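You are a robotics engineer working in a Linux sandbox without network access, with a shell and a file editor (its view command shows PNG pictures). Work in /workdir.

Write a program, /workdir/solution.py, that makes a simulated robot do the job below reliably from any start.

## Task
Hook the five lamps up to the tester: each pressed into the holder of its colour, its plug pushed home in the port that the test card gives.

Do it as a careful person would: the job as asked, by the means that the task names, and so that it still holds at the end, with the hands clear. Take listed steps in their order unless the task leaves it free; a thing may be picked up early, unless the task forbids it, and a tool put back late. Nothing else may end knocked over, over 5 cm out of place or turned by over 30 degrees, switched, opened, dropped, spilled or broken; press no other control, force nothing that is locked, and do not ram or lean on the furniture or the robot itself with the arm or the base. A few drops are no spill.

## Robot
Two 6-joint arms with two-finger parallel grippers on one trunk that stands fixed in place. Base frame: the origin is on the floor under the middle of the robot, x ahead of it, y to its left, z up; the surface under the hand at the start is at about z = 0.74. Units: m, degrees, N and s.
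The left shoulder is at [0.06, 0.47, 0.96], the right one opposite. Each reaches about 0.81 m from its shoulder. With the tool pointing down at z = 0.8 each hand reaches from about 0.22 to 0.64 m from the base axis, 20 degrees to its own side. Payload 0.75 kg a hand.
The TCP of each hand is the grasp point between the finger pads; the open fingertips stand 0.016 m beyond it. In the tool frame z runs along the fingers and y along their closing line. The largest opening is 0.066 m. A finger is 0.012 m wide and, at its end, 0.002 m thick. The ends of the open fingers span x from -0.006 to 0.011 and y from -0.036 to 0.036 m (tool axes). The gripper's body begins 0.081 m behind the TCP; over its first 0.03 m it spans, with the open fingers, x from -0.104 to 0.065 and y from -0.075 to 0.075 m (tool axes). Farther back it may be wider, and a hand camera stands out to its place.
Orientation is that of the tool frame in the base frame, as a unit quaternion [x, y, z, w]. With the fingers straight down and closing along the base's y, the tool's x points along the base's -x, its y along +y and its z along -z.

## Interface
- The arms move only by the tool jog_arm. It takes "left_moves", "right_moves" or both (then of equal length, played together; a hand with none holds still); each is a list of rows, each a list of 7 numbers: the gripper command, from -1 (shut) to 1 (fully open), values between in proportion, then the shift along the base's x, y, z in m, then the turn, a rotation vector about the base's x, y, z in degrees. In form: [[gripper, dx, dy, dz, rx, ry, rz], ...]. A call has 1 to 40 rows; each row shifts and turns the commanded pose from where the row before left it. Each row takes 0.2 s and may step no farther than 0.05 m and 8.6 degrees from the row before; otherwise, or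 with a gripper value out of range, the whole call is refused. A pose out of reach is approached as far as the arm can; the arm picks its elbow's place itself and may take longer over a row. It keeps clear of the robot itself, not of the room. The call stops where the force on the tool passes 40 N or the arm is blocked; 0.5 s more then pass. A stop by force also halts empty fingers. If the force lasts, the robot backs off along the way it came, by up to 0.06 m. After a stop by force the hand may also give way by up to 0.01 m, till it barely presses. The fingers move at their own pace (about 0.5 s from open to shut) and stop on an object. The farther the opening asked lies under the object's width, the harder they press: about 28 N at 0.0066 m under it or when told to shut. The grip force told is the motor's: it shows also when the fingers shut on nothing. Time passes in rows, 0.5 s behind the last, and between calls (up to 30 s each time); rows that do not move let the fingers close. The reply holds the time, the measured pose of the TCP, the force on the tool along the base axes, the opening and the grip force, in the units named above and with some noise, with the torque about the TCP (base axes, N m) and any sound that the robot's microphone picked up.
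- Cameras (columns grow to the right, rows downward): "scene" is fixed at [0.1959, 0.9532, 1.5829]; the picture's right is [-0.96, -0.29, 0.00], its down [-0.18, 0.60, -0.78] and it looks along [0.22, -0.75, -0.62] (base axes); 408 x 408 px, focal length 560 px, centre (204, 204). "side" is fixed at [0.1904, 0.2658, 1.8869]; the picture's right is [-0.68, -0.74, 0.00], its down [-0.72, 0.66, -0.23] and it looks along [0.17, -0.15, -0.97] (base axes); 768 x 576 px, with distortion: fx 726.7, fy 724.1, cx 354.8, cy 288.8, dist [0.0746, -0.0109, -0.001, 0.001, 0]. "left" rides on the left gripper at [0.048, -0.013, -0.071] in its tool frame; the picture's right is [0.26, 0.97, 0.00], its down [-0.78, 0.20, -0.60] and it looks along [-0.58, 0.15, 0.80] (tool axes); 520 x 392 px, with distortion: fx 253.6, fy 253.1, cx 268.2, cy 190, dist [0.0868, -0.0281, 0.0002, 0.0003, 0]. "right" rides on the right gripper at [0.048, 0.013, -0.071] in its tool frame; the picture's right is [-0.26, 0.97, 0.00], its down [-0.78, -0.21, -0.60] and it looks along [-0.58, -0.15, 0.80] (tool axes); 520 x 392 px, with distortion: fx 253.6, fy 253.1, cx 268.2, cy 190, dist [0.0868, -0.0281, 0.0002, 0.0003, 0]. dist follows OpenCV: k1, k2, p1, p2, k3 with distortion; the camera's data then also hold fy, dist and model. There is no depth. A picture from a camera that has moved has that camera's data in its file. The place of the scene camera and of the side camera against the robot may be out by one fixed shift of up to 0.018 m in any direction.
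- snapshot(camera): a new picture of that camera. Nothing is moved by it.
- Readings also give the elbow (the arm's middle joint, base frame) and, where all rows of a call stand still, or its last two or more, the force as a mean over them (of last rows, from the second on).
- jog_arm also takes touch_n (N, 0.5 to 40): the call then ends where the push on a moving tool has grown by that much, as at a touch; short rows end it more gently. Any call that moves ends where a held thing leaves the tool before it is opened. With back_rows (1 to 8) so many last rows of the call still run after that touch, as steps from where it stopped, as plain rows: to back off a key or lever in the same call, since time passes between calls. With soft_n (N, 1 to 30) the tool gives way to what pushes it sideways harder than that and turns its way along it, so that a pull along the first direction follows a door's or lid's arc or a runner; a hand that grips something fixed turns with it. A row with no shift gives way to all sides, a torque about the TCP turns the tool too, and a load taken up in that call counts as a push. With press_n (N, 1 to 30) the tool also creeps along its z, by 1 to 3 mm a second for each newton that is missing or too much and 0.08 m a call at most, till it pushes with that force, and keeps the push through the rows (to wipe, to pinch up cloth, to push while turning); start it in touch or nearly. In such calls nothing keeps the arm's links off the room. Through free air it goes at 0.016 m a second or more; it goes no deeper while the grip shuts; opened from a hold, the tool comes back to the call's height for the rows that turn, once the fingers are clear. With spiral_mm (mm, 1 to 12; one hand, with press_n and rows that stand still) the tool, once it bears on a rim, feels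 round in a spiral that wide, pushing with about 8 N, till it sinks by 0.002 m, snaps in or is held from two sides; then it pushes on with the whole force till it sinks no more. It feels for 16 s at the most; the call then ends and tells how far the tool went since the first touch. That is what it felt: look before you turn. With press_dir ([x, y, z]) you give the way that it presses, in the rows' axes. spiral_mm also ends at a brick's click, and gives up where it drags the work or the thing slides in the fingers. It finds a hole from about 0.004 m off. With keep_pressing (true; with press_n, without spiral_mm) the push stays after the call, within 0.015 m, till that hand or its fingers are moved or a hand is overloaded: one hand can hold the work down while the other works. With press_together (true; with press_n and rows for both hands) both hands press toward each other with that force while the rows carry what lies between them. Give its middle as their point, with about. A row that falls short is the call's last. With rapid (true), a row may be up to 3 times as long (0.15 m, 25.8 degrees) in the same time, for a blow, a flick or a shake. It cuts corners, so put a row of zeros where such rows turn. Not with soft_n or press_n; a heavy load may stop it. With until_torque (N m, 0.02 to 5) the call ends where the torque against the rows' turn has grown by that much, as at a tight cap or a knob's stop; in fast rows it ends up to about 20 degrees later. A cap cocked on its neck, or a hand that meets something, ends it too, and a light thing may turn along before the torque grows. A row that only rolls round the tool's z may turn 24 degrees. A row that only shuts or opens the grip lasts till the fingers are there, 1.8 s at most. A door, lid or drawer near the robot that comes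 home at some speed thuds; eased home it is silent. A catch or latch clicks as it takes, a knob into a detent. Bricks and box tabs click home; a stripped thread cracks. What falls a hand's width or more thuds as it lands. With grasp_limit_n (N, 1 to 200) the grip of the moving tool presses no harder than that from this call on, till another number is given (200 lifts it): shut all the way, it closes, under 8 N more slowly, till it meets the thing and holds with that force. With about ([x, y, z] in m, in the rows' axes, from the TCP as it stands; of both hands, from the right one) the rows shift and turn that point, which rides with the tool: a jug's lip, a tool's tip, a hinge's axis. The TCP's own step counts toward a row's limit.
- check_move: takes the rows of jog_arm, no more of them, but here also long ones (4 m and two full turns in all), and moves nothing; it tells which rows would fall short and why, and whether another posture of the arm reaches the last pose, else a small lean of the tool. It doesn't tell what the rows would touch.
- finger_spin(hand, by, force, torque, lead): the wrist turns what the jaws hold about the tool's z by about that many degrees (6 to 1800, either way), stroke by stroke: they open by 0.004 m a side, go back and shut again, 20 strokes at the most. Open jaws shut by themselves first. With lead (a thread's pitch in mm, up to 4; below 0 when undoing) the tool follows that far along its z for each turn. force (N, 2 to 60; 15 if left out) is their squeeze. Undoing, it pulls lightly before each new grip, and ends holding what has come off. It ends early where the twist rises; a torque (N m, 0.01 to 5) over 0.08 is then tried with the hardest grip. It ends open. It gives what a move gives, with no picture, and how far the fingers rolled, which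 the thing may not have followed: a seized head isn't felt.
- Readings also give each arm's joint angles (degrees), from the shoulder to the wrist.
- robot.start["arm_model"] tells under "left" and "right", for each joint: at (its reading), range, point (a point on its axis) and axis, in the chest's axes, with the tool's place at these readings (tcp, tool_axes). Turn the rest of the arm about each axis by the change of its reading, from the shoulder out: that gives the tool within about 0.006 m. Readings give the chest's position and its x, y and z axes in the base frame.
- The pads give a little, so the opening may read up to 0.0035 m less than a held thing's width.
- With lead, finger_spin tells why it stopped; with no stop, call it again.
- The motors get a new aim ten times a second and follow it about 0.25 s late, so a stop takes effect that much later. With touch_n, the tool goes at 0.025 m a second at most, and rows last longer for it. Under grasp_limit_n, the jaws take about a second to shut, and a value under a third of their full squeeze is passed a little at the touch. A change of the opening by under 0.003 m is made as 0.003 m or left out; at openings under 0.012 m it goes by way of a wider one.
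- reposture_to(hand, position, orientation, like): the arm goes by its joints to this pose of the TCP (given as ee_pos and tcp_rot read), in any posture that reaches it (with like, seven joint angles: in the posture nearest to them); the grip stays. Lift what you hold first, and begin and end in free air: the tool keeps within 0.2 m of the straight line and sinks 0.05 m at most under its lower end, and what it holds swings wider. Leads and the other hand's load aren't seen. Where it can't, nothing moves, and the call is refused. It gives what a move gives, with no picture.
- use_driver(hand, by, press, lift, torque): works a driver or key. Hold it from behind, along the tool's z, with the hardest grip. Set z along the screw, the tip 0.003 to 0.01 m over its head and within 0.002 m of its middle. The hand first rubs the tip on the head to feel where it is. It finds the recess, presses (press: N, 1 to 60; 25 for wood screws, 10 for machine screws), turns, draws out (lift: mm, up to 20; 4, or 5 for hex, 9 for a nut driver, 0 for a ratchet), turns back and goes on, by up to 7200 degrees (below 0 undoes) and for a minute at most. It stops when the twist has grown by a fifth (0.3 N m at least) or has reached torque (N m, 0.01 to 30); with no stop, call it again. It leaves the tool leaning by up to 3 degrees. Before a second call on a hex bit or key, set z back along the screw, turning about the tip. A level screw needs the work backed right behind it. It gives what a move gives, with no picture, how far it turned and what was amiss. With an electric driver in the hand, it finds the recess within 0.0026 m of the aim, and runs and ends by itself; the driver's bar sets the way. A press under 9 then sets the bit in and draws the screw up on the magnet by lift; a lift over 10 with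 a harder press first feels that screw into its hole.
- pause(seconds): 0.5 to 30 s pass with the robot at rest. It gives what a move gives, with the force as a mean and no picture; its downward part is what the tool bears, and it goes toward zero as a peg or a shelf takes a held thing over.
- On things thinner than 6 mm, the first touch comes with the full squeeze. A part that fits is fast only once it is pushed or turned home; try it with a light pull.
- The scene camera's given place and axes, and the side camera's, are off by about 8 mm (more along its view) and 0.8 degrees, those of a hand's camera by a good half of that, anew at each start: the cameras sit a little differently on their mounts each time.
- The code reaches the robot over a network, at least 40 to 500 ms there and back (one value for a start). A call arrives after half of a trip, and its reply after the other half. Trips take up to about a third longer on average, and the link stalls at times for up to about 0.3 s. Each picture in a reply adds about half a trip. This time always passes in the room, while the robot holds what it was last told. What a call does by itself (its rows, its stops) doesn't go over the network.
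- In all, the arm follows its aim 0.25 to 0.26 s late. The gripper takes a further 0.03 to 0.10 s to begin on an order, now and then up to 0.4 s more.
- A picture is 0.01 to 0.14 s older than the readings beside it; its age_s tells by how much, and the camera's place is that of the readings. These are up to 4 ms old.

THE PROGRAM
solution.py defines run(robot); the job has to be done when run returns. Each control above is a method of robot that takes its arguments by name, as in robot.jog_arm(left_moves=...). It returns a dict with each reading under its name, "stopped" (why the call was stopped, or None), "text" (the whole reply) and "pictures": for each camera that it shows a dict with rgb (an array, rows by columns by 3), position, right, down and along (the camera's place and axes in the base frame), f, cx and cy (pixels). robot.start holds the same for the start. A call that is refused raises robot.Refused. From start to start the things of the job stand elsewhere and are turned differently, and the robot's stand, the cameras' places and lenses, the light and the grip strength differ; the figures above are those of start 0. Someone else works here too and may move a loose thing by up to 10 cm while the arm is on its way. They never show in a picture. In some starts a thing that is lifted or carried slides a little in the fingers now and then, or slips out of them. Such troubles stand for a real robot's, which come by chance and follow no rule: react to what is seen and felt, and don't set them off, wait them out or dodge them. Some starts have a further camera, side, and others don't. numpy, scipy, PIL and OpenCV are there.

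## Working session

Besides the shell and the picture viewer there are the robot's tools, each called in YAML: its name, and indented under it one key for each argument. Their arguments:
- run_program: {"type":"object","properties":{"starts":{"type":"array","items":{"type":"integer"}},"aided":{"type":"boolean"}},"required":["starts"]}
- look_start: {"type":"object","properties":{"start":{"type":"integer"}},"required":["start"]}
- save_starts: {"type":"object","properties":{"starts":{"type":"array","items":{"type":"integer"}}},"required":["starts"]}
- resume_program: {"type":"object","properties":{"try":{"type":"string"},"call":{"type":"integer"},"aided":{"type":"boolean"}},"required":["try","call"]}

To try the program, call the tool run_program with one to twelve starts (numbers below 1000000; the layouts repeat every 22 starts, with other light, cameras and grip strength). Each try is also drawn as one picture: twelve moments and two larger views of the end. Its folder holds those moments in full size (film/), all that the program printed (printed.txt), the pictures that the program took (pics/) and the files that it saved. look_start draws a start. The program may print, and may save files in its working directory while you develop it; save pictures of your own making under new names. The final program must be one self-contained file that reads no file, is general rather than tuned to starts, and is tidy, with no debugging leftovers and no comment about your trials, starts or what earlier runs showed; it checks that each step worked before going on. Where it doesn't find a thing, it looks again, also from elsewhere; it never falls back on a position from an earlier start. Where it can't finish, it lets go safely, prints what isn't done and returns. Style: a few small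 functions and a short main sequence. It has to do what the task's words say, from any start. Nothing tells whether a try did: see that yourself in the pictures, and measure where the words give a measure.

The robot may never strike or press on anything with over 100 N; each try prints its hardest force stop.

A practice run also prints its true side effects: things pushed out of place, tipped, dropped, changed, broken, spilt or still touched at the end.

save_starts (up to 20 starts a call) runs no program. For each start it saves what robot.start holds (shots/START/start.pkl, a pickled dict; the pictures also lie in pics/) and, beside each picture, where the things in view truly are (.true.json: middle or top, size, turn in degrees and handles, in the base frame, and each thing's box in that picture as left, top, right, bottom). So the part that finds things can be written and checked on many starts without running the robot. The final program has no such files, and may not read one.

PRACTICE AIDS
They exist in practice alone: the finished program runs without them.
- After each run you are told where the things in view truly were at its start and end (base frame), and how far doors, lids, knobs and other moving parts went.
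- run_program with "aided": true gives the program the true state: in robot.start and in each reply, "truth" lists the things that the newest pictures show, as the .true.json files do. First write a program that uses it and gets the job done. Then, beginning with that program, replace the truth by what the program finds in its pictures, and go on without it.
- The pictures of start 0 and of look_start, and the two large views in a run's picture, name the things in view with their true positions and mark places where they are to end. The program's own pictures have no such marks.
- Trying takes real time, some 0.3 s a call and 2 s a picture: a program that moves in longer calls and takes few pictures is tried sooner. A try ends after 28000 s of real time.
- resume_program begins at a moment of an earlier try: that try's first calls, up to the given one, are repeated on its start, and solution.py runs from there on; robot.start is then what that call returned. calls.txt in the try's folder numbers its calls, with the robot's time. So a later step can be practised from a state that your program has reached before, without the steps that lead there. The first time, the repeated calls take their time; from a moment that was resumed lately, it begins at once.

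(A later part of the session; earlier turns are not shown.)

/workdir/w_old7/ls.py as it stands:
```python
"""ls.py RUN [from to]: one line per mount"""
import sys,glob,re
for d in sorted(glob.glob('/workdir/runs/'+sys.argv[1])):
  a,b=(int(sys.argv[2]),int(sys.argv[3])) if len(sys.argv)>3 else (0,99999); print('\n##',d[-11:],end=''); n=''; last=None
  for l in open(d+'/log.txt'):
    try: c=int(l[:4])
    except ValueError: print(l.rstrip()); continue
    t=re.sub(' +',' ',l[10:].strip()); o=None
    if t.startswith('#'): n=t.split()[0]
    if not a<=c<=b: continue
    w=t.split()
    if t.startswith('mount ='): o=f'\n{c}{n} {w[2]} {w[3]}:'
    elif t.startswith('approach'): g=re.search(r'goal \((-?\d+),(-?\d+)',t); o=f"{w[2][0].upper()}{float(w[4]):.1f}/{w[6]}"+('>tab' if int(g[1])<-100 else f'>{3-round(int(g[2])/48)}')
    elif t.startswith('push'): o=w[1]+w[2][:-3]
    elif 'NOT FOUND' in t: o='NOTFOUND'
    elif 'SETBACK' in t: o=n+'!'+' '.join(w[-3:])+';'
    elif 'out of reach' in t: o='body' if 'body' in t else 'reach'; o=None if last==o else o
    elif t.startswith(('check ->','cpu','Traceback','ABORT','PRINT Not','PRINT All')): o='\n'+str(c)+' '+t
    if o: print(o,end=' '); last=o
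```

run_program:
  starts: [1301,2404,3503,4606,5707,6808,7910,8111,9212,10313,11414,12517]
  aided: true

```text
start 1301: the program ran to its end; ended at 893 s after 416 calls; force stops 0; side effects: none; picture: runs/054_start1301/film.png
truly, at the start (base frame, m): orange lamp lead middle [0.401, 0.196, 0.747]; orange plate lamp middle [0.527, 0.258, 0.774], turned -85.0 degrees; orange lamp plug middle [0.374, 0.044, 0.746], turned -87.0 degrees; red lamp lead middle [0.394, -0.197, 0.747]; red plate lamp middle [0.542, -0.242, 0.774], turned -98.0 degrees; red lamp plug middle [0.339, -0.068, 0.746], turned -105.0 degrees; white lamp lead middle [0.353, 0.346, 0.747]; white plate lamp middle [0.518, 0.367, 0.774], turned -85.0 degrees; white lamp plug middle [0.246, 0.254, 0.746], turned 67.0 degrees; blue lamp lead middle [0.371, -0.267, 0.747]; blue plate lamp middle [0.535, -0.297, 0.774], turned -98.0 degrees; blue lamp plug middle [0.27, -0.169, 0.746], turned 115.0 degrees; green lamp lead middle [0.372, 0.275, 0.747]; green plate lamp middle [0.522, 0.313, 0.774], turned -85.0 degrees; green lamp plug middle [0.31, 0.149, 0.746], turned -78.0 degrees; lamp tester middle [0.521, -0.002, 0.768], turned -107.0 degrees
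truly, at the end (base frame, m): orange lamp lead middle [0.437, 0.109, 0.765]; orange plate lamp middle [0.55, 0.089, 0.807], turned -115.0 degrees; orange lamp plug middle [0.456, 0.018, 0.766], turned 73.0 degrees; red lamp lead middle [0.48, 0.066, 0.776]; red plate lamp middle [0.535, 0.044, 0.807], turned -61.0 degrees; red lamp plug middle [0.484, 0.11, 0.766], turned 72.0 degrees; white lamp lead middle [0.441, 0.012, 0.769]; white plate lamp middle [0.521, -0.002, 0.807], turned -132.0 degrees; white lamp plug middle [0.427, -0.073, 0.766], turned -105.0 degrees; blue lamp lead middle [0.419, 0.041, 0.771]; blue plate lamp middle [0.507, -0.048, 0.807], turned -91.0 degrees; blue lamp plug middle [0.468, 0.063, 0.766], turned 38.0 degrees; green lamp lead middle [0.418, 0.003, 0.769]; green plate lamp middle [0.492, -0.094, 0.807], turned -126.0 degrees; green lamp plug middle [0.441, -0.028, 0.766], turned -104.0 degrees; fixings packet middle [0.335, 0.47, 0.75], turned -4.0 degrees

start 2404: the program ran to its end; ended at 1019 s after 420 calls; force stops 0; side effects: none; picture: runs/054_start2404/film.png
truly, at the start (base frame, m): orange lamp lead middle [0.386, 0.071, 0.747]; orange plate lamp middle [0.505, 0.146, 0.774], turned -79.0 degrees; orange lamp plug middle [0.375, -0.083, 0.746], turned -81.0 degrees; red lamp lead middle [0.371, -0.197, 0.747]; red plate lamp middle [0.512, -0.26, 0.774], turned -105.0 degrees; red lamp plug middle [0.332, -0.061, 0.746], turned -112.0 degrees; white lamp lead middle [0.323, 0.215, 0.747]; white plate lamp middle [0.484, 0.254, 0.774], turned -79.0 degrees; white lamp plug middle [0.226, 0.113, 0.746], turned 73.0 degrees; blue lamp lead middle [0.34, -0.263, 0.747]; blue plate lamp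 middle [0.498, -0.313, 0.774], turned -105.0 degrees; blue lamp plug middle [0.251, -0.153, 0.746], turned 108.0 degrees; green lamp lead middle [0.349, 0.147, 0.747]; green plate lamp middle [0.495, 0.2, 0.774], turned -79.0 degrees; green lamp plug middle [0.301, 0.015, 0.746], turned -72.0 degrees; lamp rack middle [0.495, 0.2, 0.751], turned -79.0 degrees
truly, at the end (base frame, m): orange lamp lead middle [0.411, 0.041, 0.764]; orange plate lamp middle [0.528, 0.036, 0.807], turned -110.0 degrees; orange lamp plug middle [0.44, -0.043, 0.766], turned -97.0 degrees; red lamp lead middle [0.403, 0.014, 0.766]; red plate lamp middle [0.518, -0.011, 0.807], turned -85.0 degrees; red lamp plug middle [0.461, 0.051, 0.766], turned -105.0 degrees; white lamp lead middle [0.396, -0.049, 0.762]; white plate lamp middle [0.507, -0.058, 0.807], turned -115.0 degrees; white lamp plug middle [0.42, -0.137, 0.766], turned -95.0 degrees; blue lamp lead middle [0.39, -0.046, 0.765]; blue plate lamp middle [0.497, -0.104, 0.807], turned -94.0 degrees; blue lamp plug middle [0.451, 0.004, 0.765], turned -115.0 degrees; green lamp lead middle [0.434, -0.126, 0.786]; green plate lamp middle [0.487, -0.151, 0.807], turned -123.0 degrees; green lamp plug middle [0.427, -0.089, 0.766], turned -22.0 degrees; brown kit mailer right inner wall middle [0.365, 0.508, 0.741], turned to 0.0 degrees (shut 90.0, open 0.0)
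truly, parts that move: brown kit mailer right inner wall turns from 90 (shut) to 0 (open) degrees: 0 at the start, 0 to 0 on the way, 0 at the end

start 3503: the program ran to its end; ended at 880 s after 421 calls; force stops 0; side effects: none; picture: runs/054_start3503/film.png
truly, at the start (base frame, m): orange lamp lead middle [0.348, 0.126, 0.747]; orange plate lamp middle [0.479, 0.174, 0.774], turned -91.0 degrees; orange lamp plug middle [0.305, -0.023, 0.746], turned -93.0 degrees; red lamp lead middle [0.318, -0.203, 0.747]; red plate lamp middle [0.472, -0.214, 0.774], turned -85.0 degrees; red lamp plug middle [0.235, -0.088, 0.746], turned -92.0 degrees; white lamp lead middle [0.316, 0.28, 0.747]; white plate lamp middle [0.482, 0.284, 0.774], turned -91.0 degrees; white lamp plug middle [0.2, 0.2, 0.746], turned 61.0 degrees; blue lamp lead middle [0.311, -0.276, 0.747]; blue plate lamp middle [0.477, -0.269, 0.774], turned -85.0 degrees; blue lamp plug middle [0.19, -0.203, 0.746], turned 128.0 degrees; green lamp lead middle [0.327, 0.208, 0.747]; green plate lamp middle [0.481, 0.229, 0.774], turned -91.0 degrees; green lamp plug middle [0.252, 0.089, 0.746], turned -84.0 degrees; lamp tester middle [0.427, -0.018, 0.768], turned -96.0 degrees
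truly, at the end (base frame, m): orange lamp lead middle [0.325, 0.072, 0.762]; orange plate lamp middle [0.438, 0.077, 0.807], turned -100.0 degrees; orange lamp plug middle [0.359, -0.01, 0.766], turned 35.0 degrees; red lamp lead middle [0.349, 0.083, 0.774]; red plate lamp middle [0.433, 0.029, 0.807], turned -83.0 degrees; red lamp plug middle [0.369, 0.085, 0.766], turned -106.0 degrees; white lamp lead middle [0.322, -0.02, 0.764]; white plate lamp middle [0.427, -0.018, 0.807], turned -121.0 degrees; white lamp plug middle [0.348, -0.106, 0.766], turned -94.0 degrees; blue lamp lead middle [0.308, -0.021, 0.766]; blue plate lamp middle [0.422, -0.066, 0.807], turned -90.0 degrees; blue lamp plug middle [0.364, 0.038, 0.765], turned -109.0 degrees; green lamp lead middle [0.305, -0.083, 0.77]; green plate lamp middle [0.416, -0.114, 0.807], turned -127.0 degrees; green lamp plug middle [0.353, -0.058, 0.766], turned -96.0 degrees; fixings packet middle [0.285, 0.47, 0.75], turned -4.0 degrees

start 4606: the program ran to its end; ended at 984 s after 437 calls; force stops 1, the hardest at 40 N; side effects: none; picture: runs/054_start4606/film.png
truly, at the start (base frame, m): orange lamp lead middle [0.379, 0.059, 0.747]; orange plate lamp middle [0.515, 0.093, 0.774], turned -98.0 degrees; orange lamp plug middle [0.32, -0.083, 0.746], turned -99.0 degrees; red lamp lead middle [0.353, -0.275, 0.747]; red plate lamp middle [0.505, -0.306, 0.774], turned -92.0 degrees; red lamp plug middle [0.286, -0.151, 0.746], turned -99.0 degrees; white lamp lead middle [0.364, 0.217, 0.747]; white plate lamp middle [0.53, 0.202, 0.774], turned -98.0 degrees; white lamp plug middle [0.24, 0.15, 0.746], turned 55.0 degrees; blue lamp lead middle [0.337, -0.346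, 0.747]; blue plate lamp middle [0.502, -0.361, 0.774], turned -92.0 degrees; blue lamp plug middle [0.226, -0.258, 0.746], turned 121.0 degrees; green lamp lead middle [0.368, 0.143, 0.747]; green plate lamp middle [0.522, 0.147, 0.774], turned -98.0 degrees; green lamp plug middle [0.28, 0.033, 0.746], turned -90.0 degrees; lamp tester middle [0.469, -0.109, 0.768], turned -94.0 degrees
truly, at the end (base frame, m): orange lamp lead middle [0.388, -0.013, 0.779]; orange plate lamp middle [0.476, -0.013, 0.807], turned -111.0 degrees; orange lamp plug middle [0.401, -0.104, 0.766], turned 86.0 degrees; red lamp lead middle [0.362, -0.051, 0.762]; red plate lamp middle [0.473, -0.061, 0.807], turned -84.0 degrees; red lamp plug middle [0.408, -0.009, 0.766], turned -99.0 degrees; white lamp lead middle [0.389, -0.089, 0.776]; white plate lamp middle [0.469, -0.109, 0.807], turned -166.0 degrees; white lamp plug middle [0.394, -0.2, 0.766], turned -91.0 degrees; blue lamp lead middle [0.374, -0.14, 0.783]; blue plate lamp middle [0.466, -0.157, 0.807], turned -67.0 degrees; blue lamp plug middle [0.404, -0.056, 0.766], turned 48.0 degrees; green lamp lead middle [0.398, -0.12, 0.775]; green plate lamp middle [0.462, -0.205, 0.807], turned -127.0 degrees; green lamp plug middle [0.397, -0.152, 0.766], turned 86.0 degrees; brown kit mailer right wall top middle [0.365, 0.493, 0.741], turned to 0.0 degrees (shut 90.0, open 0.0)
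truly, parts that move: brown kit mailer right outer wall turns from 90 (shut) to 0 (open) degrees: 0 at the start, 0 to 0 on the way, 0 at the end; brown kit mailer right wall top turns from 90 (shut) to 0 (open) degrees: 0 at the start, 0 to 0 on the way, 0 at the end

start 5707: the program ran to its end; ended at 1828 s after 851 calls; force stops 3, the hardest at 40 N; side effects: tester is still touched; lamp green plug is still touched; lamp orange lead is still touched; lamp green lead is still touched; picture: runs/054_start5707/film.png
truly, at the start (base frame, m): orange lamp lead middle [0.454, 0.171, 0.747]; orange plate lamp middle [0.593, 0.188, 0.774], turned -104.0 degrees; orange lamp plug middle [0.379, 0.036, 0.746], turned -106.0 degrees; red lamp lead middle [0.384, -0.252, 0.747]; red plate lamp middle [0.537, -0.276, 0.774], turned -90.0 degrees; red lamp plug middle [0.312, -0.132, 0.746], turned -97.0 degrees; white lamp lead middle [0.458, 0.328, 0.747]; white plate lamp middle [0.621, 0.295, 0.774], turned -104.0 degrees; white lamp plug middle [0.327, 0.276, 0.746], turned 48.0 degrees; blue lamp lead middle [0.371, -0.324, 0.747]; blue plate lamp middle [0.538, -0.331, 0.774], turned -90.0 degrees; blue lamp plug middle [0.257, -0.242, 0.746], turned 123.0 degrees; green lamp lead middle [0.453, 0.255, 0.747]; green plate lamp middle [0.607, 0.241, 0.774], turned -104.0 degrees; green lamp plug middle [0.353, 0.156, 0.746], turned -97.0 degrees; lamp tester middle [0.533, -0.059, 0.768], turned -105.0 degrees
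truly, at the end (base frame, m): orange lamp lead middle [0.452, 0.037, 0.767]; orange plate lamp middle [0.562, 0.042, 0.807], turned -122.0 degrees; orange lamp plug middle [0.491, -0.052, 0.766], turned 88.0 degrees; red lamp lead middle [0.454, -0.018, 0.767]; red plate lamp middle [0.56, -0.006, 0.807], turned -49.0 degrees; red lamp plug middle [0.493, 0.044, 0.766], turned -94.0 degrees; white lamp lead middle [0.456, -0.054, 0.771]; white plate lamp middle [0.559, -0.054, 0.807], turned -125.0 degrees; white lamp plug middle [0.488, -0.149, 0.766], turned -47.0 degrees; blue lamp lead middle [0.502, -0.075, 0.786]; blue plate lamp middle [0.558, -0.103, 0.809], turned -84.0 degrees; blue lamp plug middle [0.492, -0.004, 0.766], turned -93.0 degrees; green lamp lead middle [0.491, -0.09, 0.784]; green plate lamp middle [0.556, -0.15, 0.807], turned -136.0 degrees; green lamp plug middle [0.488, -0.102, 0.766], turned -90.0 degrees; lamp tester middle [0.559, -0.054, 0.768], turned -92.0 degrees
truly, parts that move: brown kit mailer right inner wall turns from 90 (shut) to 0 (open) degrees: 0 at the start, 0 to 0 on the way, 0 at the end

start 6808: the program ran to its end; ended at 1219 s after 496 calls; force stops 0; side effects: none; picture: runs/054_start6808/film.png
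truly, at the start (base frame, m): orange lamp lead middle [0.411, -0.034, 0.747]; orange plate lamp middle [0.543, 0.016, 0.774], turned -91.0 degrees; orange lamp plug middle [0.369, -0.182, 0.746], turned -92.0 degrees; red lamp lead middle [0.468, -0.357, 0.747]; red plate lamp middle [0.623, -0.36, 0.774], turned -82.0 degrees; red lamp plug middle [0.38, -0.248, 0.746], turned -89.0 degrees; white lamp lead middle [0.378, 0.121, 0.747]; white plate lamp middle [0.545, 0.126, 0.774], turned -91.0 degrees; white lamp plug middle [0.263, 0.04, 0.746], turned 61.0 degrees; blue lamp lead middle [0.466, -0.43, 0.747]; blue plate lamp middle [0.631, -0.414, 0.774], turned -82.0 degrees; blue lamp plug middle [0.341, -0.364, 0.746], turned 131.0 degrees; green lamp lead middle [0.39, 0.048, 0.747]; green plate lamp middle [0.544, 0.071, 0.774], turned -91.0 degrees; green lamp plug middle [0.316, -0.071, 0.746], turned -83.0 degrees; lamp rack middle [0.544, 0.071, 0.751], turned -91.0 degrees
truly, at the end (base frame, m): orange lamp lead middle [0.385, -0.096, 0.77]; orange plate lamp middle [0.502, -0.071, 0.807], turned -132.0 degrees; orange lamp plug middle [0.425, -0.164, 0.766], turned -97.0 degrees; red lamp lead middle [0.399, -0.125, 0.761]; red plate lamp middle [0.499, -0.119, 0.807], turned -83.0 degrees; red lamp plug middle [0.433, -0.067, 0.766], turned 87.0 degrees; white lamp lead middle [0.38, -0.183, 0.767]; white plate lamp middle [0.496, -0.167, 0.807], turned -115.0 degrees; white lamp plug middle [0.421, -0.259, 0.766], turned 86.0 degrees; blue lamp lead middle [0.378, -0.185, 0.772]; blue plate lamp middle [0.493, -0.215, 0.807], turned -77.0 degrees; blue lamp plug middle [0.43, -0.115, 0.766], turned 115.0 degrees; green lamp lead middle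 [0.388, -0.194, 0.771]; green plate lamp middle [0.49, -0.263, 0.807], turned -151.0 degrees; green lamp plug middle [0.424, -0.211, 0.766], turned 87.0 degrees; brown kit mailer right outer wall middle [0.365, 0.477, 0.741], turned to 0.0 degrees (shut 90.0, open 0.0)
truly, parts that move: brown kit mailer right outer wall turns from 90 (shut) to 0 (open) degrees: 0 at the start, 0 to 0 on the way, 0 at the end

start 7910: the program ran to its end; ended at 1816 s after 721 calls; force stops 5, the hardest at 40 N; side effects: none; picture: runs/054_start7910/film.png
truly, at the start (base frame, m): orange lamp lead middle [0.438, 0.05, 0.747]; orange plate lamp middle [0.578, 0.063, 0.774], turned -106.0 degrees; orange lamp plug middle [0.359, -0.083, 0.746], turned -108.0 degrees; red lamp lead middle [0.505, -0.309, 0.747]; red plate lamp middle [0.647, -0.369, 0.774], turned -104.0 degrees; red lamp plug middle [0.463, -0.175, 0.746], turned -111.0 degrees; white lamp lead middle [0.447, 0.207, 0.747]; white plate lamp middle [0.608, 0.169, 0.774], turned -106.0 degrees; white lamp plug middle [0.314, 0.159, 0.746], turned 46.0 degrees; blue lamp lead middle [0.475, -0.376, 0.747]; blue plate lamp middle [0.634, -0.423, 0.774], turned -104.0 degrees; blue lamp plug middle [0.384, -0.268, 0.746], turned 109.0 degrees; green lamp lead middle [0.439, 0.134, 0.747]; green plate lamp middle [0.593, 0.116, 0.774], turned -106.0 degrees; green lamp plug middle [0.337, 0.038, 0.746], turned -98.0 degrees; brown kit mailer middle [0.415, 0.64, 0.741], turned -90.0 degrees
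truly, at the end (base frame, m): orange lamp lead middle [0.475, -0.095, 0.772]; orange plate lamp middle [0.552, -0.068, 0.807], turned -136.0 degrees; orange lamp plug middle [0.505, -0.176, 0.766], turned -167.0 degrees; red lamp lead middle [0.456, -0.127, 0.759]; red plate lamp middle [0.562, -0.115, 0.807], turned -86.0 degrees; red lamp plug middle [0.484, -0.083, 0.766], turned 102.0 degrees; white lamp lead middle [0.468, -0.199, 0.765]; white plate lamp middle [0.572, -0.162, 0.807], turned -122.0 degrees; white lamp plug middle [0.525, -0.27, 0.766], turned 103.0 degrees; blue lamp lead middle [0.475, -0.202, 0.76]; blue plate lamp middle [0.582, -0.209, 0.807], turned -89.0 degrees; blue lamp plug middle [0.492, -0.13, 0.766], turned -97.0 degrees; green lamp lead middle [0.48, -0.238, 0.766]; green plate lamp middle [0.592, -0.256, 0.807], turned -90.0 degrees; green lamp plug middle [0.513, -0.222, 0.766], turned -80.0 degrees; brown kit mailer right front ear middle [0.323, 0.485, 0.741], turned to -0.0 degrees (shut 90.0, open 0.0)
truly, parts that move: brown kit mailer right front ear turns from 90 (shut) to 0 (open) degrees: -0 at the start, -0 to -0 on the way, -0 at the end

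start 8111: the program ran to its end; ended at 1202 s after 514 calls; force stops 3, the hardest at 40 N; side effects: none; picture: runs/054_start8111/film.png
truly, at the start (base frame, m): orange lamp lead middle [0.42, 0.223, 0.747]; orange plate lamp middle [0.541, 0.295, 0.774], turned -81.0 degrees; orange lamp plug middle [0.405, 0.069, 0.746], turned -82.0 degrees; red lamp lead middle [0.409, -0.21, 0.747]; red plate lamp middle [0.558, -0.253, 0.774], turned -97.0 degrees; red lamp plug middle [0.352, -0.081, 0.746], turned -104.0 degrees; white lamp lead middle [0.36, 0.369, 0.747]; white plate lamp middle [0.523, 0.403, 0.774], turned -81.0 degrees; white lamp plug middle [0.261, 0.269, 0.746], turned 72.0 degrees; blue lamp lead middle [0.388, -0.28, 0.747]; blue plate lamp middle [0.552, -0.307, 0.774], turned -97.0 degrees; blue lamp plug middle [0.285, -0.184, 0.746], turned 116.0 degrees; green lamp lead middle [0.385, 0.3, 0.747]; green plate lamp middle [0.532, 0.349, 0.774], turned -81.0 degrees; green lamp plug middle [0.333, 0.169, 0.746], turned -73.0 degrees; lamp tester middle [0.501, 0.01, 0.768], turned -95.0 degrees
truly, at the end (base frame, m): orange lamp lead middle [0.411, 0.058, 0.763]; orange plate lamp middle [0.499, 0.113, 0.807], turned -93.0 degrees; orange lamp plug middle [0.426, 0.02, 0.767], turned 59.0 degrees; red lamp lead middle [0.407, 0.071, 0.774]; red plate lamp middle [0.498, 0.065, 0.807], turned -60.0 degrees; red lamp plug middle [0.431, 0.115, 0.766], turned -92.0 degrees; white lamp lead middle [0.394, 0.011, 0.766]; white plate lamp middle [0.496, 0.017, 0.808], turned -112.0 degrees; white lamp plug middle [0.425, -0.076, 0.765], turned -77.0 degrees; blue lamp lead middle [0.388, -0.012, 0.766];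 blue plate lamp middle [0.495, -0.031, 0.807], turned -53.0 degrees; blue lamp plug middle [0.429, 0.067, 0.766], turned -94.0 degrees; green lamp lead middle [0.414, 0.002, 0.765]; green plate lamp middle [0.493, -0.079, 0.807], turned -117.0 degrees; green lamp plug middle [0.426, -0.029, 0.766], turned -88.0 degrees; fixings packet middle [0.285, 0.47, 0.75], turned -4.0 degrees

start 9212: the program ran to its end; ended at 889 s after 404 calls; force stops 0; side effects: none; picture: runs/054_start9212/film.png
truly, at the start (base frame, m): orange lamp lead middle [0.375, 0.17, 0.747]; orange plate lamp middle [0.507, 0.217, 0.774], turned -92.0 degrees; orange lamp plug middle [0.331, 0.022, 0.746], turned -93.0 degrees; red lamp lead middle [0.323, -0.151, 0.747]; red plate lamp middle [0.477, -0.166, 0.774], turned -86.0 degrees; red lamp plug middle [0.243, -0.035, 0.746], turned -93.0 degrees; white lamp lead middle [0.345, 0.325, 0.747]; white plate lamp middle [0.511, 0.327, 0.774], turned -92.0 degrees; white lamp plug middle [0.228, 0.245, 0.746], turned 61.0 degrees; blue lamp lead middle [0.314, -0.224, 0.747]; blue plate lamp middle [0.481, -0.221, 0.774], turned -86.0 degrees; blue lamp plug middle [0.195, -0.149, 0.746], turned 127.0 degrees; green lamp lead middle [0.356, 0.252, 0.747]; green plate lamp middle [0.509, 0.272, 0.774], turned -92.0 degrees; green lamp plug middle [0.28, 0.133, 0.746], turned -84.0 degrees; lamp rack middle [0.479, -0.193, 0.751], turned -86.0 degrees
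truly, at the end (base frame, m): orange lamp lead middle [0.376, 0.077, 0.801]; orange plate lamp middle [0.414, 0.112, 0.807], turned -92.0 degrees; orange lamp plug middle [0.349, 0.014, 0.766], turned 89.0 degrees; red lamp lead middle [0.319, 0.055, 0.769]; red plate lamp middle [0.416, 0.064, 0.807], turned -63.0 degrees; red lamp plug middle [0.346, 0.11, 0.766], turned -87.0 degrees; white lamp lead middle [0.307, -0.004, 0.773]; white plate lamp middle [0.418, 0.016, 0.807], turned -104.0 degrees; white lamp plug middle [0.353, -0.082, 0.766], turned -86.0 degrees; blue lamp lead middle [0.303, -0.006, 0.764]; blue lamp plug middle [0.347, 0.062, 0.766], turned 93.0 degrees; green lamp lead middle [0.333, 0.0, 0.772]; green plate lamp middle [0.421, -0.08, 0.807], turned -116.0 degrees; green lamp plug middle [0.35, -0.034, 0.766], turned -85.0 degrees; gold bolt pot middle [0.375, -0.595, 0.769], turned 21.0 degrees; fixings packet middle [0.285, 0.47, 0.75], turned -4.0 degrees

start 10313: the program ran to its end; ended at 991 s after 423 calls; force stops 0; side effects: none; picture: runs/054_start10313/film.png
truly, at the start (base frame, m): orange lamp lead middle [0.353, 0.231, 0.747]; orange plate lamp middle [0.476, 0.3, 0.774], turned -82.0 degrees; orange lamp plug middle [0.334, 0.078, 0.746], turned -84.0 degrees; red lamp lead middle [0.327, -0.127, 0.747]; red plate lamp middle [0.476, -0.169, 0.774], turned -96.0 degrees; red lamp plug middle [0.269, 0.001, 0.746], turned -103.0 degrees; white lamp lead middle [0.298, 0.379, 0.747]; white plate lamp middle [0.462, 0.409, 0.774], turned -82.0 degrees; white lamp plug middle [0.196, 0.282, 0.746], turned 70.0 degrees; blue lamp lead middle [0.306, -0.197, 0.747]; blue plate lamp middle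 [0.47, -0.224, 0.774], turned -96.0 degrees; blue lamp plug middle [0.202, -0.102, 0.746], turned 117.0 degrees; green lamp lead middle [0.321, 0.309, 0.747]; green plate lamp middle [0.469, 0.354, 0.774], turned -82.0 degrees; green lamp plug middle [0.265, 0.18, 0.746], turned -75.0 degrees; lamp rack middle [0.469, 0.354, 0.751], turned -82.0 degrees
truly, at the end (base frame, m): orange lamp lead middle [0.362, 0.11, 0.765]; orange plate lamp middle [0.47, 0.145, 0.807], turned -81.0 degrees; orange lamp plug middle [0.42, 0.039, 0.766], turned 100.0 degrees; red lamp lead middle [0.405, 0.094, 0.781]; red plate lamp middle [0.479, 0.098, 0.807], turned -69.0 degrees; red lamp plug middle [0.401, 0.133, 0.767], turned -20.0 degrees; white lamp lead middle [0.405, -0.037, 0.771]; white plate lamp middle [0.487, 0.05, 0.807], turned -63.0 degrees; white lamp plug middle [0.436, -0.056, 0.766], turned 108.0 degrees; blue lamp lead middle [0.378, 0.009, 0.764]; blue plate lamp middle [0.495, 0.003, 0.807], turned -61.0 degrees; blue lamp plug middle [0.41, 0.086, 0.766], turned -83.0 degrees; green lamp lead middle [0.378, -0.04, 0.78]; green plate lamp middle [0.504, -0.044, 0.807], turned -80.0 degrees; green lamp plug middle [0.428, -0.009, 0.765], turned 110.0 degrees; gold bolt pot middle [0.375, -0.545, 0.769], turned 21.0 degrees

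start 11414: the program ran to its end; ended at 1469 s after 652 calls; force stops 1, the hardest at 40 N; side effects: none; picture: runs/054_start11414/film.png
truly, at the start (base frame, m): orange lamp lead middle [0.421, 0.161, 0.747]; orange plate lamp middle [0.534, 0.245, 0.774], turned -75.0 degrees; orange lamp plug middle [0.422, 0.006, 0.746], turned -76.0 degrees; red lamp lead middle [0.444, -0.241, 0.747]; red plate lamp middle [0.585, -0.306, 0.774], turned -105.0 degrees; red lamp plug middle [0.406, -0.106, 0.746], turned -112.0 degrees; white lamp lead middle [0.347, 0.3, 0.747]; white plate lamp middle [0.505, 0.351, 0.774], turned -75.0 degrees; white lamp plug middle [0.259, 0.19, 0.746], turned 77.0 degrees; blue lamp lead middle [0.412, -0.307, 0.747]; blue plate lamp middle [0.57, -0.359, 0.774], turned -105.0 degrees; blue lamp plug middle [0.324, -0.197, 0.746], turned 108.0 degrees; green lamp lead middle [0.378, 0.234, 0.747]; green plate lamp middle [0.519, 0.298, 0.774], turned -75.0 degrees; green lamp plug middle [0.34, 0.098, 0.746], turned -67.0 degrees; lamp tester middle [0.517, -0.038, 0.768], turned -94.0 degrees
truly, at the end (base frame, m): orange lamp lead middle [0.423, 0.072, 0.763]; orange plate lamp middle [0.538, 0.066, 0.807], turned -107.0 degrees; orange lamp plug middle [0.449, -0.012, 0.766], turned -97.0 degrees; red lamp lead middle [0.475, 0.048, 0.785]; red plate lamp middle [0.527, 0.019, 0.807], turned -74.0 degrees; red lamp plug middle [0.47, 0.082, 0.766], turned 133.0 degrees; white lamp lead middle [0.359, 0.301, 0.747]; white plate lamp middle [0.499, 0.386, 0.771], turned 179.0 degrees; white lamp plug middle [0.268, 0.193, 0.746], turned 40.0 degrees; blue lamp lead middle [0.4, -0.013, 0.765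]; blue plate lamp middle [0.504, -0.075, 0.807], turned -118.0 degrees; blue lamp plug middle [0.46, 0.035, 0.766], turned -102.0 degrees; green lamp lead middle [0.455, -0.027, 0.789]; green plate lamp middle [0.493, -0.121, 0.807], turned -121.0 degrees; green lamp plug middle [0.437, -0.058, 0.766], turned 77.0 degrees; green squeegee middle [0.495, 0.422, 0.775], turned 92.0 degrees
truly, parts that move: brown kit mailer right inner wall turns from 90 (shut) to 0 (open) degrees: 0 at the start, 0 to 0 on the way, 0 at the end

start 12517: the program ran to its end; ended at 877 s after 409 calls; force stops 0; side effects: none; picture: runs/054_start12517/film.png
truly, at the start (base frame, m): orange lamp lead middle [0.348, 0.202, 0.747]; orange plate lamp middle [0.487, 0.22, 0.774], turned -104.0 degrees; orange lamp plug middle [0.273, 0.067, 0.746], turned -106.0 degrees; red lamp lead middle [0.373, -0.183, 0.747]; red plate lamp middle [0.522, -0.228, 0.774], turned -97.0 degrees; red lamp plug middle [0.318, -0.054, 0.746], turned -104.0 degrees; white lamp lead middle [0.351, 0.359, 0.747]; white plate lamp middle [0.514, 0.326, 0.774], turned -104.0 degrees; white lamp plug middle [0.22, 0.307, 0.746], turned 48.0 degrees; blue lamp lead middle [0.351, -0.253, 0.747]; blue plate lamp middle [0.515, -0.282, 0.774], turned -97.0 degrees; blue lamp plug middle [0.249, -0.156, 0.746], turned 116.0 degrees; green lamp lead middle [0.346, 0.286, 0.747]; green plate lamp middle [0.5, 0.273, 0.774], turned -104.0 degrees; green lamp plug middle [0.246, 0.187, 0.746], turned -97.0 degrees; lamp tester middle [0.505, 0.002, 0.768], turned -89.0 degrees
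truly, at the end (base frame, m): orange lamp lead middle [0.395, 0.09, 0.771]; orange plate lamp middle [0.503, 0.098, 0.807], turned -114.0 degrees; orange lamp plug middle [0.437, 0.001, 0.766], turned -84.0 degrees; red lamp lead middle [0.388, 0.049, 0.764]; red plate lamp middle [0.504, 0.05, 0.807], turned -64.0 degrees; red lamp plug middle [0.435, 0.096, 0.766], turned -91.0 degrees; white lamp lead middle [0.415, -0.049, 0.773]; white plate lamp middle [0.505, 0.002, 0.807], turned -135.0 degrees; white lamp plug middle [0.439, -0.095, 0.766], turned 91.0 degrees; blue lamp lead middle [0.393, -0.022, 0.763]; blue plate lamp middle [0.506, -0.046, 0.807], turned -75.0 degrees; blue lamp plug middle [0.435, 0.048, 0.766], turned -94.0 degrees; green lamp lead middle [0.4, -0.08, 0.763]; green plate lamp middle [0.507, -0.094, 0.807], turned -110.0 degrees; green lamp plug middle [0.438, -0.048, 0.766], turned 91.0 degrees; fixings packet middle [0.285, 0.47, 0.75], turned -4.0 degrees
```

```bash
cd /workdir && cp w/good_051.py solution.py; python3 w/ls.py '054*' | tr '\n' '|' | sed 's/|##/\n##/g; s/|[0-9]*#[0-9]* / | /g; s/ lamp:/L/g; s/ plug:/P/g; s/  */ /g'
```

```text
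## _start10313 | orangeL L0.5/115>1 SNAP13 | orangeP L0.8/30>3 SNAP18 | whiteL L1.1/115>3 LAID SNAP18 | whiteP L1.6/25>5 #32STOP FAIL22 R1.0/30>5 SNAP20 | blueL R0.9/125>4 LAID SNAP18 | blueP R1.8/25>2 SNAP15 | redL R2.6/140>2 LAID L0.6/120>2 SNAP9 | redP L1.1/25>1 SNAP11 | greenL L2.6/130>5 LAID #68miss SNAP16 | greenP L1.0/25>4 SNAP13 |422 check -> [] |423 PRINT All five lamps are hooked up. |423 cpu 128 
## _start11414 | greenL L1.5/130>2 R2.0/140>5 reach LAID R1.1/115>5 SNAP9 | greenP R0.8/25>4 SNAP15 | orangeL L0.8/120>1 SNAP16 | orangeP L1.6/25>3 #41STOP #41!arm was stopped; SNAP15 | redL R1.9/140>2 LAID L1.7/135>2 SNAP13 | redP L2.0/20>1 SNAP15 | blueL R0.9/115>4 SNAP11 | blueP R1.7/25>2 SNAP13 | whiteL L1.9/135>3 #75STOP #75!arm was stopped; #86!where it was; #98!where it was; #110!where it was; #122!where it was; #134!where it was; #146!where it was; #158!where it was; |553 check -> ['white lamp', 'white plug'] | whiteL #172!where it was; #184!where it was; #196!where it was; #208!where it was; |652 ABORT |652 cpu 464 
## _start12517 | redL R1.6/135>2 SNAP11 | redP R2.1/30>1 SNAP15 | orangeL L0.5/115>1 SNAP16 | orangeP L0.8/30>3 SNAP13 | blueL R0.7/120>4 SNAP11 | blueP R1.3/30>2 SNAP11 | greenL L1.2/130>3 R1.6/135>5 reach LAID FAIL25 R1.2/115>5 SNAP9 | greenP R0.9/25>4 SNAP11 | whiteL L1.2/125>3 LAID SNAP13 | whiteP R0.8/25>5 SNAP11 |408 check -> [] |409 PRINT All five lamps are hooked up. |409 cpu 123 
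## 4_start1301 | orangeL L0.7/120>1 SNAP18 | orangeP L0.8/30>3 SNAP11 | redL R2.1/135>2 LAID L1.8/125>2 SNAP6 | redP L1.0/25>1 SNAP13 | whiteL L1.4/130>3 LAID SNAP13 | whiteP L1.3/30>5 SNAP10 | greenL L2.1/140>5 R0.8/120>5 SNAP6 | greenP L1.3/25>4 SNAP16 | blueL R1.5/115>4 LAID SNAP9 | blueP L1.3/20>2 SNAP15 |415 check -> [] |416 PRINT All five lamps are hooked up. |416 cpu 134 
## 4_start2404 | redL R1.3/130>2 SNAP16 | redP R1.9/30>1 SNAP18 | orangeL L0.9/125>1 SNAP20 | orangeP L1.7/30>3 SNAP11 | greenL L1.6/135>3 R0.9/120>5 LAID SNAP11 | greenP R1.0/25>4 SNAP13 | whiteL L1.7/135>3 LAID SNAP21 | whiteP L0.8/20>tab R0.7/25>5 SNAP15 | blueL R0.9/120>4 LAID SNAP16 | blueP R1.2/25>2 SNAP15 |419 check -> [] |420 PRINT All five lamps are hooked up. |420 cpu 144 
## 4_start3503 | orangeL L0.5/115>1 SNAP16 | orangeP L0.8/25>3 SNAP11 | redL R1.1/115>2 LAID #29miss SNAP13 | redP L1.8/35>1 SNAP11 | whiteL L1.0/125>3 LAID SNAP18 | whiteP L1.8/25>5 SNAP18 | greenL L1.7/135>5 LAID FAIL25 R0.4/115>5 SNAP13 | greenP L0.9/30>4 SNAP17 | blueL R0.8/115>4 LAID SNAP11 | blueP R1.2/25>2 SNAP11 |420 check -> [] |421 PRINT All five lamps are hooked up. |421 cpu 135 
## 4_start4606 | redL R0.7/115>2 SNAP11 | redP R0.9/30>1 SNAP11 | greenL L0.9/115>1 R1.0/130>5 LAID SNAP13 | greenP R0.7/25>4 SNAP13 | orangeL L0.9/120>1 LAID SNAP6 | orangeP R2.4/30>3 SNAP13 | whiteL L3.5/130>3 LAID #56STOP FAIL20 R1.4/115>3 SNAP6 | whiteP R1.7/195>tab #62!the white plug; L0.6/25>tab R1.5/30>5 SNAP9 | blueL R0.6/115>4 LAID SNAP13 | blueP R1.2/25>2 SNAP18 |436 check -> [] |437 PRINT All five lamps are hooked up. |437 cpu 160 
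## 4_start5707 | orangeL L1.2/125>1 SNAP11 | orangeP L1.4/30>3 SNAP13 | redL R1.3/120>2 SNAP11 | redP R2.6/25>1 #32!see the tester; FAIL18 L2.2/30>1 SNAP18 | blueL R0.6/115>4 LAID SNAP13 #41POP | blueP R1.6/30>2 SNAP13 | greenL L2.2/140>3 R1.4/135>5 reach LAID SNAP13 | greenP R2.1/20>4 SNAP19 | whiteL L2.7/140>3 LAID #75miss R1.9/135>3 SNAP9 | whiteP L0.7/25>tab R0.8/25>5 #91miss SNAP13 |511 check -> ['green plug'] | greenP R1.3/30>4 FAIL24 R2.4/30>4 FAIL25 R3.0/40>4 FAIL25 R3.6/20>4 #110STOP FAIL25 R3.7/20>4 FAIL20 R3.5/30>4 FAIL21 R3.5/30>4 FAIL18 R3.6/40>4 #122STOP FAIL25 |772 check -> ['green plug'] | greenP R3.6/20>4 #128STOP FAIL18 R3.6/20>4 #131STOP FAIL21 R3.4/30>4 |851 ABORT |851 cpu 175 
## 4_start6808 | redL R0.6/115>2 SNAP13 | redP R2.1/20>1 #25!reach the tester; SNAP13 | greenL R5.5/140>5 LAID R0.9/115>5 SNAP11 | greenP R0.7/25>4 SNAP13 | whiteL L6.2/145>1 R0.6/120>3 LAID SNAP11 | whiteP R0.5/25>5 SNAP11 | orangeL R2.6/120>1 LAID #63miss #66miss #69miss FAIL26 R1.6/130>1 SNAP13 | orangeP R0.6/30>3 FAIL18 R1.2/20>3 SNAP25 | blueL R0.6/115>4 SNAP13 | blueP R0.5/25>2 SNAP15 |495 check -> [] |496 PRINT All five lamps are hooked up. |496 cpu 166 
## 4_start7910 | redL R0.8/120>2 SNAP20 | redP R0.8/25>1 #25!reach the tester; SNAP11 | blueL R0.6/115>4 SNAP9 | blueP R0.6/25>2 SNAP15 | whiteL L6.0/145>1 #42miss R1.2/125>3 LAID SNAP20 | whiteP R0.8/25>5 FAIL11 R1.8/25>5 SNAP13 | greenL L6.6/145>1 R1.4/125>5 LAID FAIL25 R1.1/115>5 SNAP9 | greenP R0.7/25>4 FAIL18 R1.7/35>4 #85STOP FAIL16 R2.2/25>4 FAIL18 R3.2/35>4 FAIL17 R3.7/25>4 #94STOP FAIL18 R3.7/25>4 #97STOP FAIL19 R3.7/35>4 #100STOP FAIL20 R3.8/25>4 #103STOP SNAP17 | orangeL L4.7/140>1 reach LAID R1.4/130>1 SNAP9 | orangeP R2.0/20>3 SNAP13 |720 check -> [] |721 PRINT All five lamps are hooked up. |721 cpu 168 
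## 4_start8111 | greenL L2.1/140>5 R0.8/120>5 SNAP9 | greenP L1.8/25>4 SNAP13 | orangeL L0.5/115>1 LAID SNAP18 | orangeP L0.6/25>3 #36STOP FAIL20 L1.6/35>3 SNAP13 | redL R1.9/135>2 LAID #46miss #49STOP FAIL25 L1.2/125>2 SNAP13 | redP R4.0/25>1 SNAP12 | whiteL L0.9/115>3 LAID SNAP9 | whiteP L3.4/25>5 #71STOP FAIL15 R1.1/30>5 #75POP SNAP25 | blueL R1.7/125>4 SNAP9 | blueP R2.3/30>2 SNAP15 |478 check -> ['white plug'] | whiteP R1.6/20>5 SNAP16 |513 check -> [] |514 PRINT All five lamps are hooked up. |514 cpu 161 
## 4_start9212 | greenL L1.5/135>5 SNAP11 | greenP L0.8/30>4 SNAP11 | orangeL L0.4/115>1 LAID #33miss SNAP11 | orangeP L1.6/25>3 SNAP13 | redL R1.3/120>2 LAID SNAP13 | redP R3.3/25>1 SNAP18 | blueL R0.5/115>4 LAID SNAP13 | blueP R1.3/25>2 SNAP11 | whiteL L0.9/120>3 LAID SNAP16 | whiteP L2.7/25>5 SNAP15 |403 check -> [] |404 PRINT All five lamps are hooked up. |404 cpu 135 
```

```bash
cd /workdir && awk '/#41 look/,/#42 look/' runs/054_start5707/log.txt | grep -v "fit " | cut -c1-200; awk '/ check $/,/check ->/' runs/054_start5707/log.txt | grep "see_seated.*\] " | grep -v False | cut -c1-150 | head -20; echo; awk '/mount =========== white lamp/,/#87 look/' runs/054_start11414/log.txt | grep -v -E "fit tester|FAIL" | cut -c1-220 | head -60; grep -h -B3 -A3 "heard.*pop" runs/0[345]*/log.txt | grep -E "heard|push|--" | cut -c1-150
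```

```text
 202   439     #41 look right [ 523. -104.  846.] [ 46.  48.  60. -25.  63.  69.]
 202   439     see_held -> [-0.4 0.4 0.2 0.0 -0.2 0.9]
 208   450    poke in (-3.9 -1.7 -1.6) (9.1 0.2 -0.6) q47,62 slip -0,-0
 212   457       > heard: snap
 213   459    push SNAP 13.7N 9.1 11.0 11.6 12.0 12.8 (12.8 0.2 -0.8) F [ 8 12 21 17]
 214   460     > heard: pop
 215   461 mount =========== blue plug
 215   461  find blue plug
 217   464   #42 look right [ 242. -107.  941.] [ 68.  10. 101. -10.  65.  72.]
 508  1099  see_seated -> orange lamp [1.0 0.6 0.9 0.0 0.3 -0.2]  true [0.563, 0.034, 0.807] tilt 0 rel [-1. 97. 39.]
 508  1099  see_seated -> red lamp [0.6 -0.4 0.2 0.0 0.6 0.1]  true [0.549, -0.012, 0.807] tilt 0 rel [-1. 49. 39.]
 508  1099  see_seated -> green lamp [0.1 0.2 -0.2 -0.0 -0.3 0.1]  true [0.508, -0.151, 0.807] tilt 0 rel [  0. -96.  39.]
 508  1099  see_seated -> orange plug [1.6 0.5 -0.2 2.7 -1.3 0.2]  true [0.47, -0.039, 0.766] tilt 91 rel [-69.  -0.  -2.]
 508  1099  see_seated -> red plug [1.0 0.5 -0.4 -7.6 0.5 1.3]  true [0.497, 0.053, 0.766] tilt 91 rel [-70.  96.  -2.]
 508  1099  see_seated -> white plug [1.2 0.5 -0.0 0.3 -3.5 1.7]  true [0.443, -0.131, 0.766] tilt 90 rel [-68. -96.  -2.]
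 508  1099  see_seated -> blue plug [1.7 0.1 -0.2 -1.5 -0.6 -0.4]  true [0.484, 0.007, 0.766] tilt 90 rel [-69.  48.  -2.]
 508  1099  see_seated -> green plug [-1.7 -0.3 -0.3 -0.1 3.0 1.6]  true [0.454, -0.085, 0.766] tilt 91 rel [-71. -49.  -2.]
 511  1110  see_seated -> white lamp [-1.4 -0.3 -0.8 0.0 -0.7 1.1]  true [0.536, -0.059, 0.807] tilt 0 rel [ 0.  0. 39.]
 511  1110  see_seated -> blue lamp [-0.4 -0.1 1.1 0.0 1.1 1.4]  true [0.522, -0.105, 0.809] tilt 2 rel [  0. -48.  41.]
 769  1668  see_seated -> orange lamp [0.8 0.3 0.9 0.0 0.3 -0.3]  true [0.562, 0.04, 0.807] tilt 0 rel [-0. 95. 39.]
 769  1668  see_seated -> red lamp [1.3 -0.8 0.4 0.0 2.0 0.8]  true [0.558, -0.008, 0.807] tilt 0 rel [-0. 47. 39.]
 769  1668  see_seated -> orange plug [1.3 0.0 -0.3 -1.6 -0.4 -0.9]  true [0.486, -0.05, 0.766] tilt 91 rel [-68.  -1.  -2.]
 769  1668  see_seated -> red plug [1.3 -0.0 -0.5 -9.7 0.1 0.5]  true [0.494, 0.046, 0.766] tilt 91 rel [-69.  95.  -2.]
 769  1668  see_seated -> white plug [1.1 -0.1 -0.3 -0.5 -0.6 0.8]  true [0.478, -0.146, 0.766] tilt 91 rel [-68. -97.  -2.]
 769  1668  see_seated -> blue plug [1.2 -0.0 0.2 -2.6 -0.1 -1.2]  true [0.49, -0.002, 0.766] tilt 90 rel [-68.  47.  -2.]
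 772  1678  see_seated -> white lamp [-0.1 0.1 -0.5 0.0 1.1 0.1]  true [0.554, -0.055, 0.807] tilt 0 rel [ 0. -0. 39.]
 772  1678  see_seated -> blue lamp [-0.7 -0.4 0.8 -0.0 0.7 0.6]  true [0.551, -0.104, 0.809] tilt 1 rel [  1. -49.  41.]
 772  1678  see_seated -> green lamp [0.9 0.6 0.6 -0.0 0.1 0.4]  true [0.547, -0.151, 0.807] tilt 0 rel [  1. -96.  39.]

 369   759 mount =========== white lamp
 369   759  plan -> left cost 1.89 angle 135 skew 0 rolls -20,0 goal (0,0,2 h0 e-90)
 372   771   #74 look left [426. 316. 852.] [ 41.  14. 132. -83.  38. 134.]
 372   771     fit white lamp 0.92 (485,343,753 h-96 e-85) d[8.7 11.0 9.6 0.0 2.0 -1.0] 
 372   771  approach -> left cost 1.91 angle 135 skew 0 rolls -30,0 goal (0,0,2 h0 e-90)
 374   778   land -> off [0.7 -0.4 0.4 -0.6 -0.8 0.2] z803 w6.0 k2.4 (-48.4 4N) (4.6 4N) (0.4 5N)
 375   778   #75 look left [460. 333. 803.] [ 35.  25. 122. -78.  37. 133.]
 375   778     fit white lamp 0.88 (488,344,757 h-89 e-85) d[-4.1 1.5 3.1 0.0 -0.6 -0.1] 
 376   780   land -> off [-0.1 0.3 0.5 0.1 -0.1 -0.1] z783 w1.8 k2.4 (-20.6 5N) (0.5 6N)
 377   781  pick -> opening 0.0196 off [0.4 0.0 0.6 -0.0 0.0 0.0]
 379   790      > heard: thud | stopped in row 9 (left hand): the held thing left the tool; the commanded pose is now the measured one
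 379   790   !! SETBACK the left arm was stopped
 379   790  PRINT the left arm was stopped; trying again
 379   790  recover 
 381   793  find white lamp
 383   796   #76 look left [389. 312. 938.] [ 28.  -0. 115.  -4.  56.  30.]
 385   800   #77 look left [415. 303. 931.] [ 27.   6. 109.  -5.  57.  29.]
 387   805   #78 look left [305. 300. 933.] [ 39. -10. 128.  -8.  55.  44.]
 387   805     fit white lamp 0.50 (469,346,752 h21 e-5) d[1.9 -0.7 1.0 0.1 4.7 -3.4] 
 389   811   #79 look left [413. 448. 930.] [  4.  -1. 118.  -0.  54.   4.]
 389   811     fit white lamp 0.67 (565,418,744 h98 e-3) d[-1.3 -3.8 -6.7 0.2 2.8 -10.0] 
 391   814   #80 look left [390. 320. 929.] [ 27.   0. 116.  -6.  54.  30.]
 393   819   #81 look left [422. 302. 929.] [ 27.   7. 108.  -6.  57.  30.]
 395   824   #82 look left [305. 297. 933.] [ 40. -10. 127.  -8.  55.  44.]
 395   824     fit white lamp 0.54 (468,346,750 h19 e-6) d[1.9 -0.5 -0.1 0.2 5.6 -4.6] 
 395   824     fit white lamp 0.55 (500,364,765 h-46 e-85) d[-3.1 -3.8 1.6 -0.0 -3.4 -3.5] 
 397   829   #83 look left [411. 448. 929.] [  4.  -2. 119.   0.  54.   3.]
 397   829     fit white lamp 0.48 (553,407,761 h-100 e-84) d[1.1 -1.1 3.4 0.0 1.1 -6.4] 
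 397   829     fit white lamp 0.61 (566,418,744 h98 e1) d[-1.1 -0.9 -6.3 -0.0 -0.7 2.4] 
 399   834   #84 look left [541. 304. 926.] [21. 27. 78. -4. 66. 22.]
 401   838   #85 look left [306. 445. 939.] [  6. -23. 138.  -1.  55.   7.]
 401   838     fit white lamp 0.73 (554,370,760 h-62 e10) d[-2.3 -5.8 9.3 -0.1 -10.4 -1.6] 
 401   838     fit white lamp 0.54 (527,376,752 h-94 e-83) d[9.8 2.2 -8.8 -0.0 0.5 -6.8] 
 401   838  find -> (554,370,760 h-62 e10) true [0.499, 0.386, 0.771] tilt 98
 401   838  plan -> left cost 7.85 angle 150 skew 13 rolls -90,0 goal (0,0,2 h0 e-90)
 403   851   #86 look left [520. 426. 847.] [ -4.  25. 102.  33.  47.  92.]
 403   851   !! SETBACK the white lamp is not where it was
 403   851  PRINT the white lamp is not where it was; trying again
 403   851  recover 
 403   851  find white lamp
 405   858   #87 look left [485. 377. 920.] [13. 14. 99. -2. 59. 15.]
 553  1229 mount =========== white lamp
 553  1229  find white lamp
 556  1236   #161 look left [485. 376. 932.] [14. 12. 99. -3. 59. 15.]
 556  1236     fit white lamp 0.48 (721,527,764 h23 e0) d[7.1 -0.0 13.2 0.0 -0.2 -0.8] 
 556  1236     fit white lamp 0.49 (546,416,754 h114 e-84) d[7.8 -10.0 6.5 -0.0 2.3 5.2] 
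 556  1236     fit white lamp 0.54 (556,419,741 h-163 e5) d[5.3 -6.8 -9.3 -0.7 -5.2 -19.2] 
 558  1240   #162 look left [540. 298. 927.] [21. 27. 78. -4. 66. 22.]
 560  1243   #163 look left [544. 447. 925.] [ 3. 22. 87. -0. 62.  3.]
 562  1246   #164 look left [420. 301. 937.] [ 28.   6. 107.  -6.  58.  30.]
 564  1251   #165 look left [480. 370. 931.] [ 15.  12. 101.  -3.  58.  16.]
 564  1251     fit white lamp 0.51 (544,417,756 h116 e-81) d[5.6 -9.0 6.2 -0.0 3.8 7.8] 
 566  1254   #166 look left [540. 303. 928.] [21. 27. 78. -4. 66. 22.]
 568  1258   #167 look left [544. 447. 925.] [ 3. 22. 87. -0. 62.  3.]
 570  1261   #168 look left [420. 303. 937.] [ 27.   6. 108.  -6.  58.  30.]
 572  1266   #169 look left [417. 445. 932.] [  4.  -1. 117.  -1.  54.   4.]
 572  1266     fit white lamp 0.64 (537,404,751 h-96 e-83) d[11.2 -2.2 -12.6 -0.0 0.8 -7.4] 
 572  1266     fit white lamp 0.53 (560,406,750 h-92 e5) d[-0.7 -1.9 -0.5 1.0 -4.9 27.8] 
 572  1266     fit white lamp 0.57 (551,420,744 h164 e0) d[3.2 5.5 -6.6 -0.0 -0.1 20.4] 
 574  1271   #170 look left [301. 302. 932.] [ 39. -12. 129.  -8.  55.  44.]
 368   888      > heard: pop
--
 529  1330        > heard: pop
--
 319   819      > heard: snap
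 320   821   push SNAP 9.2N 8.3 9.5 10.4 10.8 11.5 (11.5 1.7 -1.9) F [ 4 11 13 15]
 322   824      > heard: pop
 323   830      > heard: snap
--
 332   742         > heard: pop
 341   758         > heard: pop
--
 212   457       > heard: snap
 213   459    push SNAP 13.7N 9.1 11.0 11.6 12.0 12.8 (12.8 0.2 -0.8) F [ 8 12 21 17]
 214   460     > heard: pop
--
 405   940      > heard: pop
 406   946      > heard: snap
 406   946   push SNAP 25.3N -9.0 -9.0 -9.1 -9.2 -9.2 -9.2 -9.2 -9.0 -9.0 -8.9 -8.2 -7.4 (-7.4 4.7 3.5) F [ 9 13 14 13 16 17 24 25 24 26 28]
```

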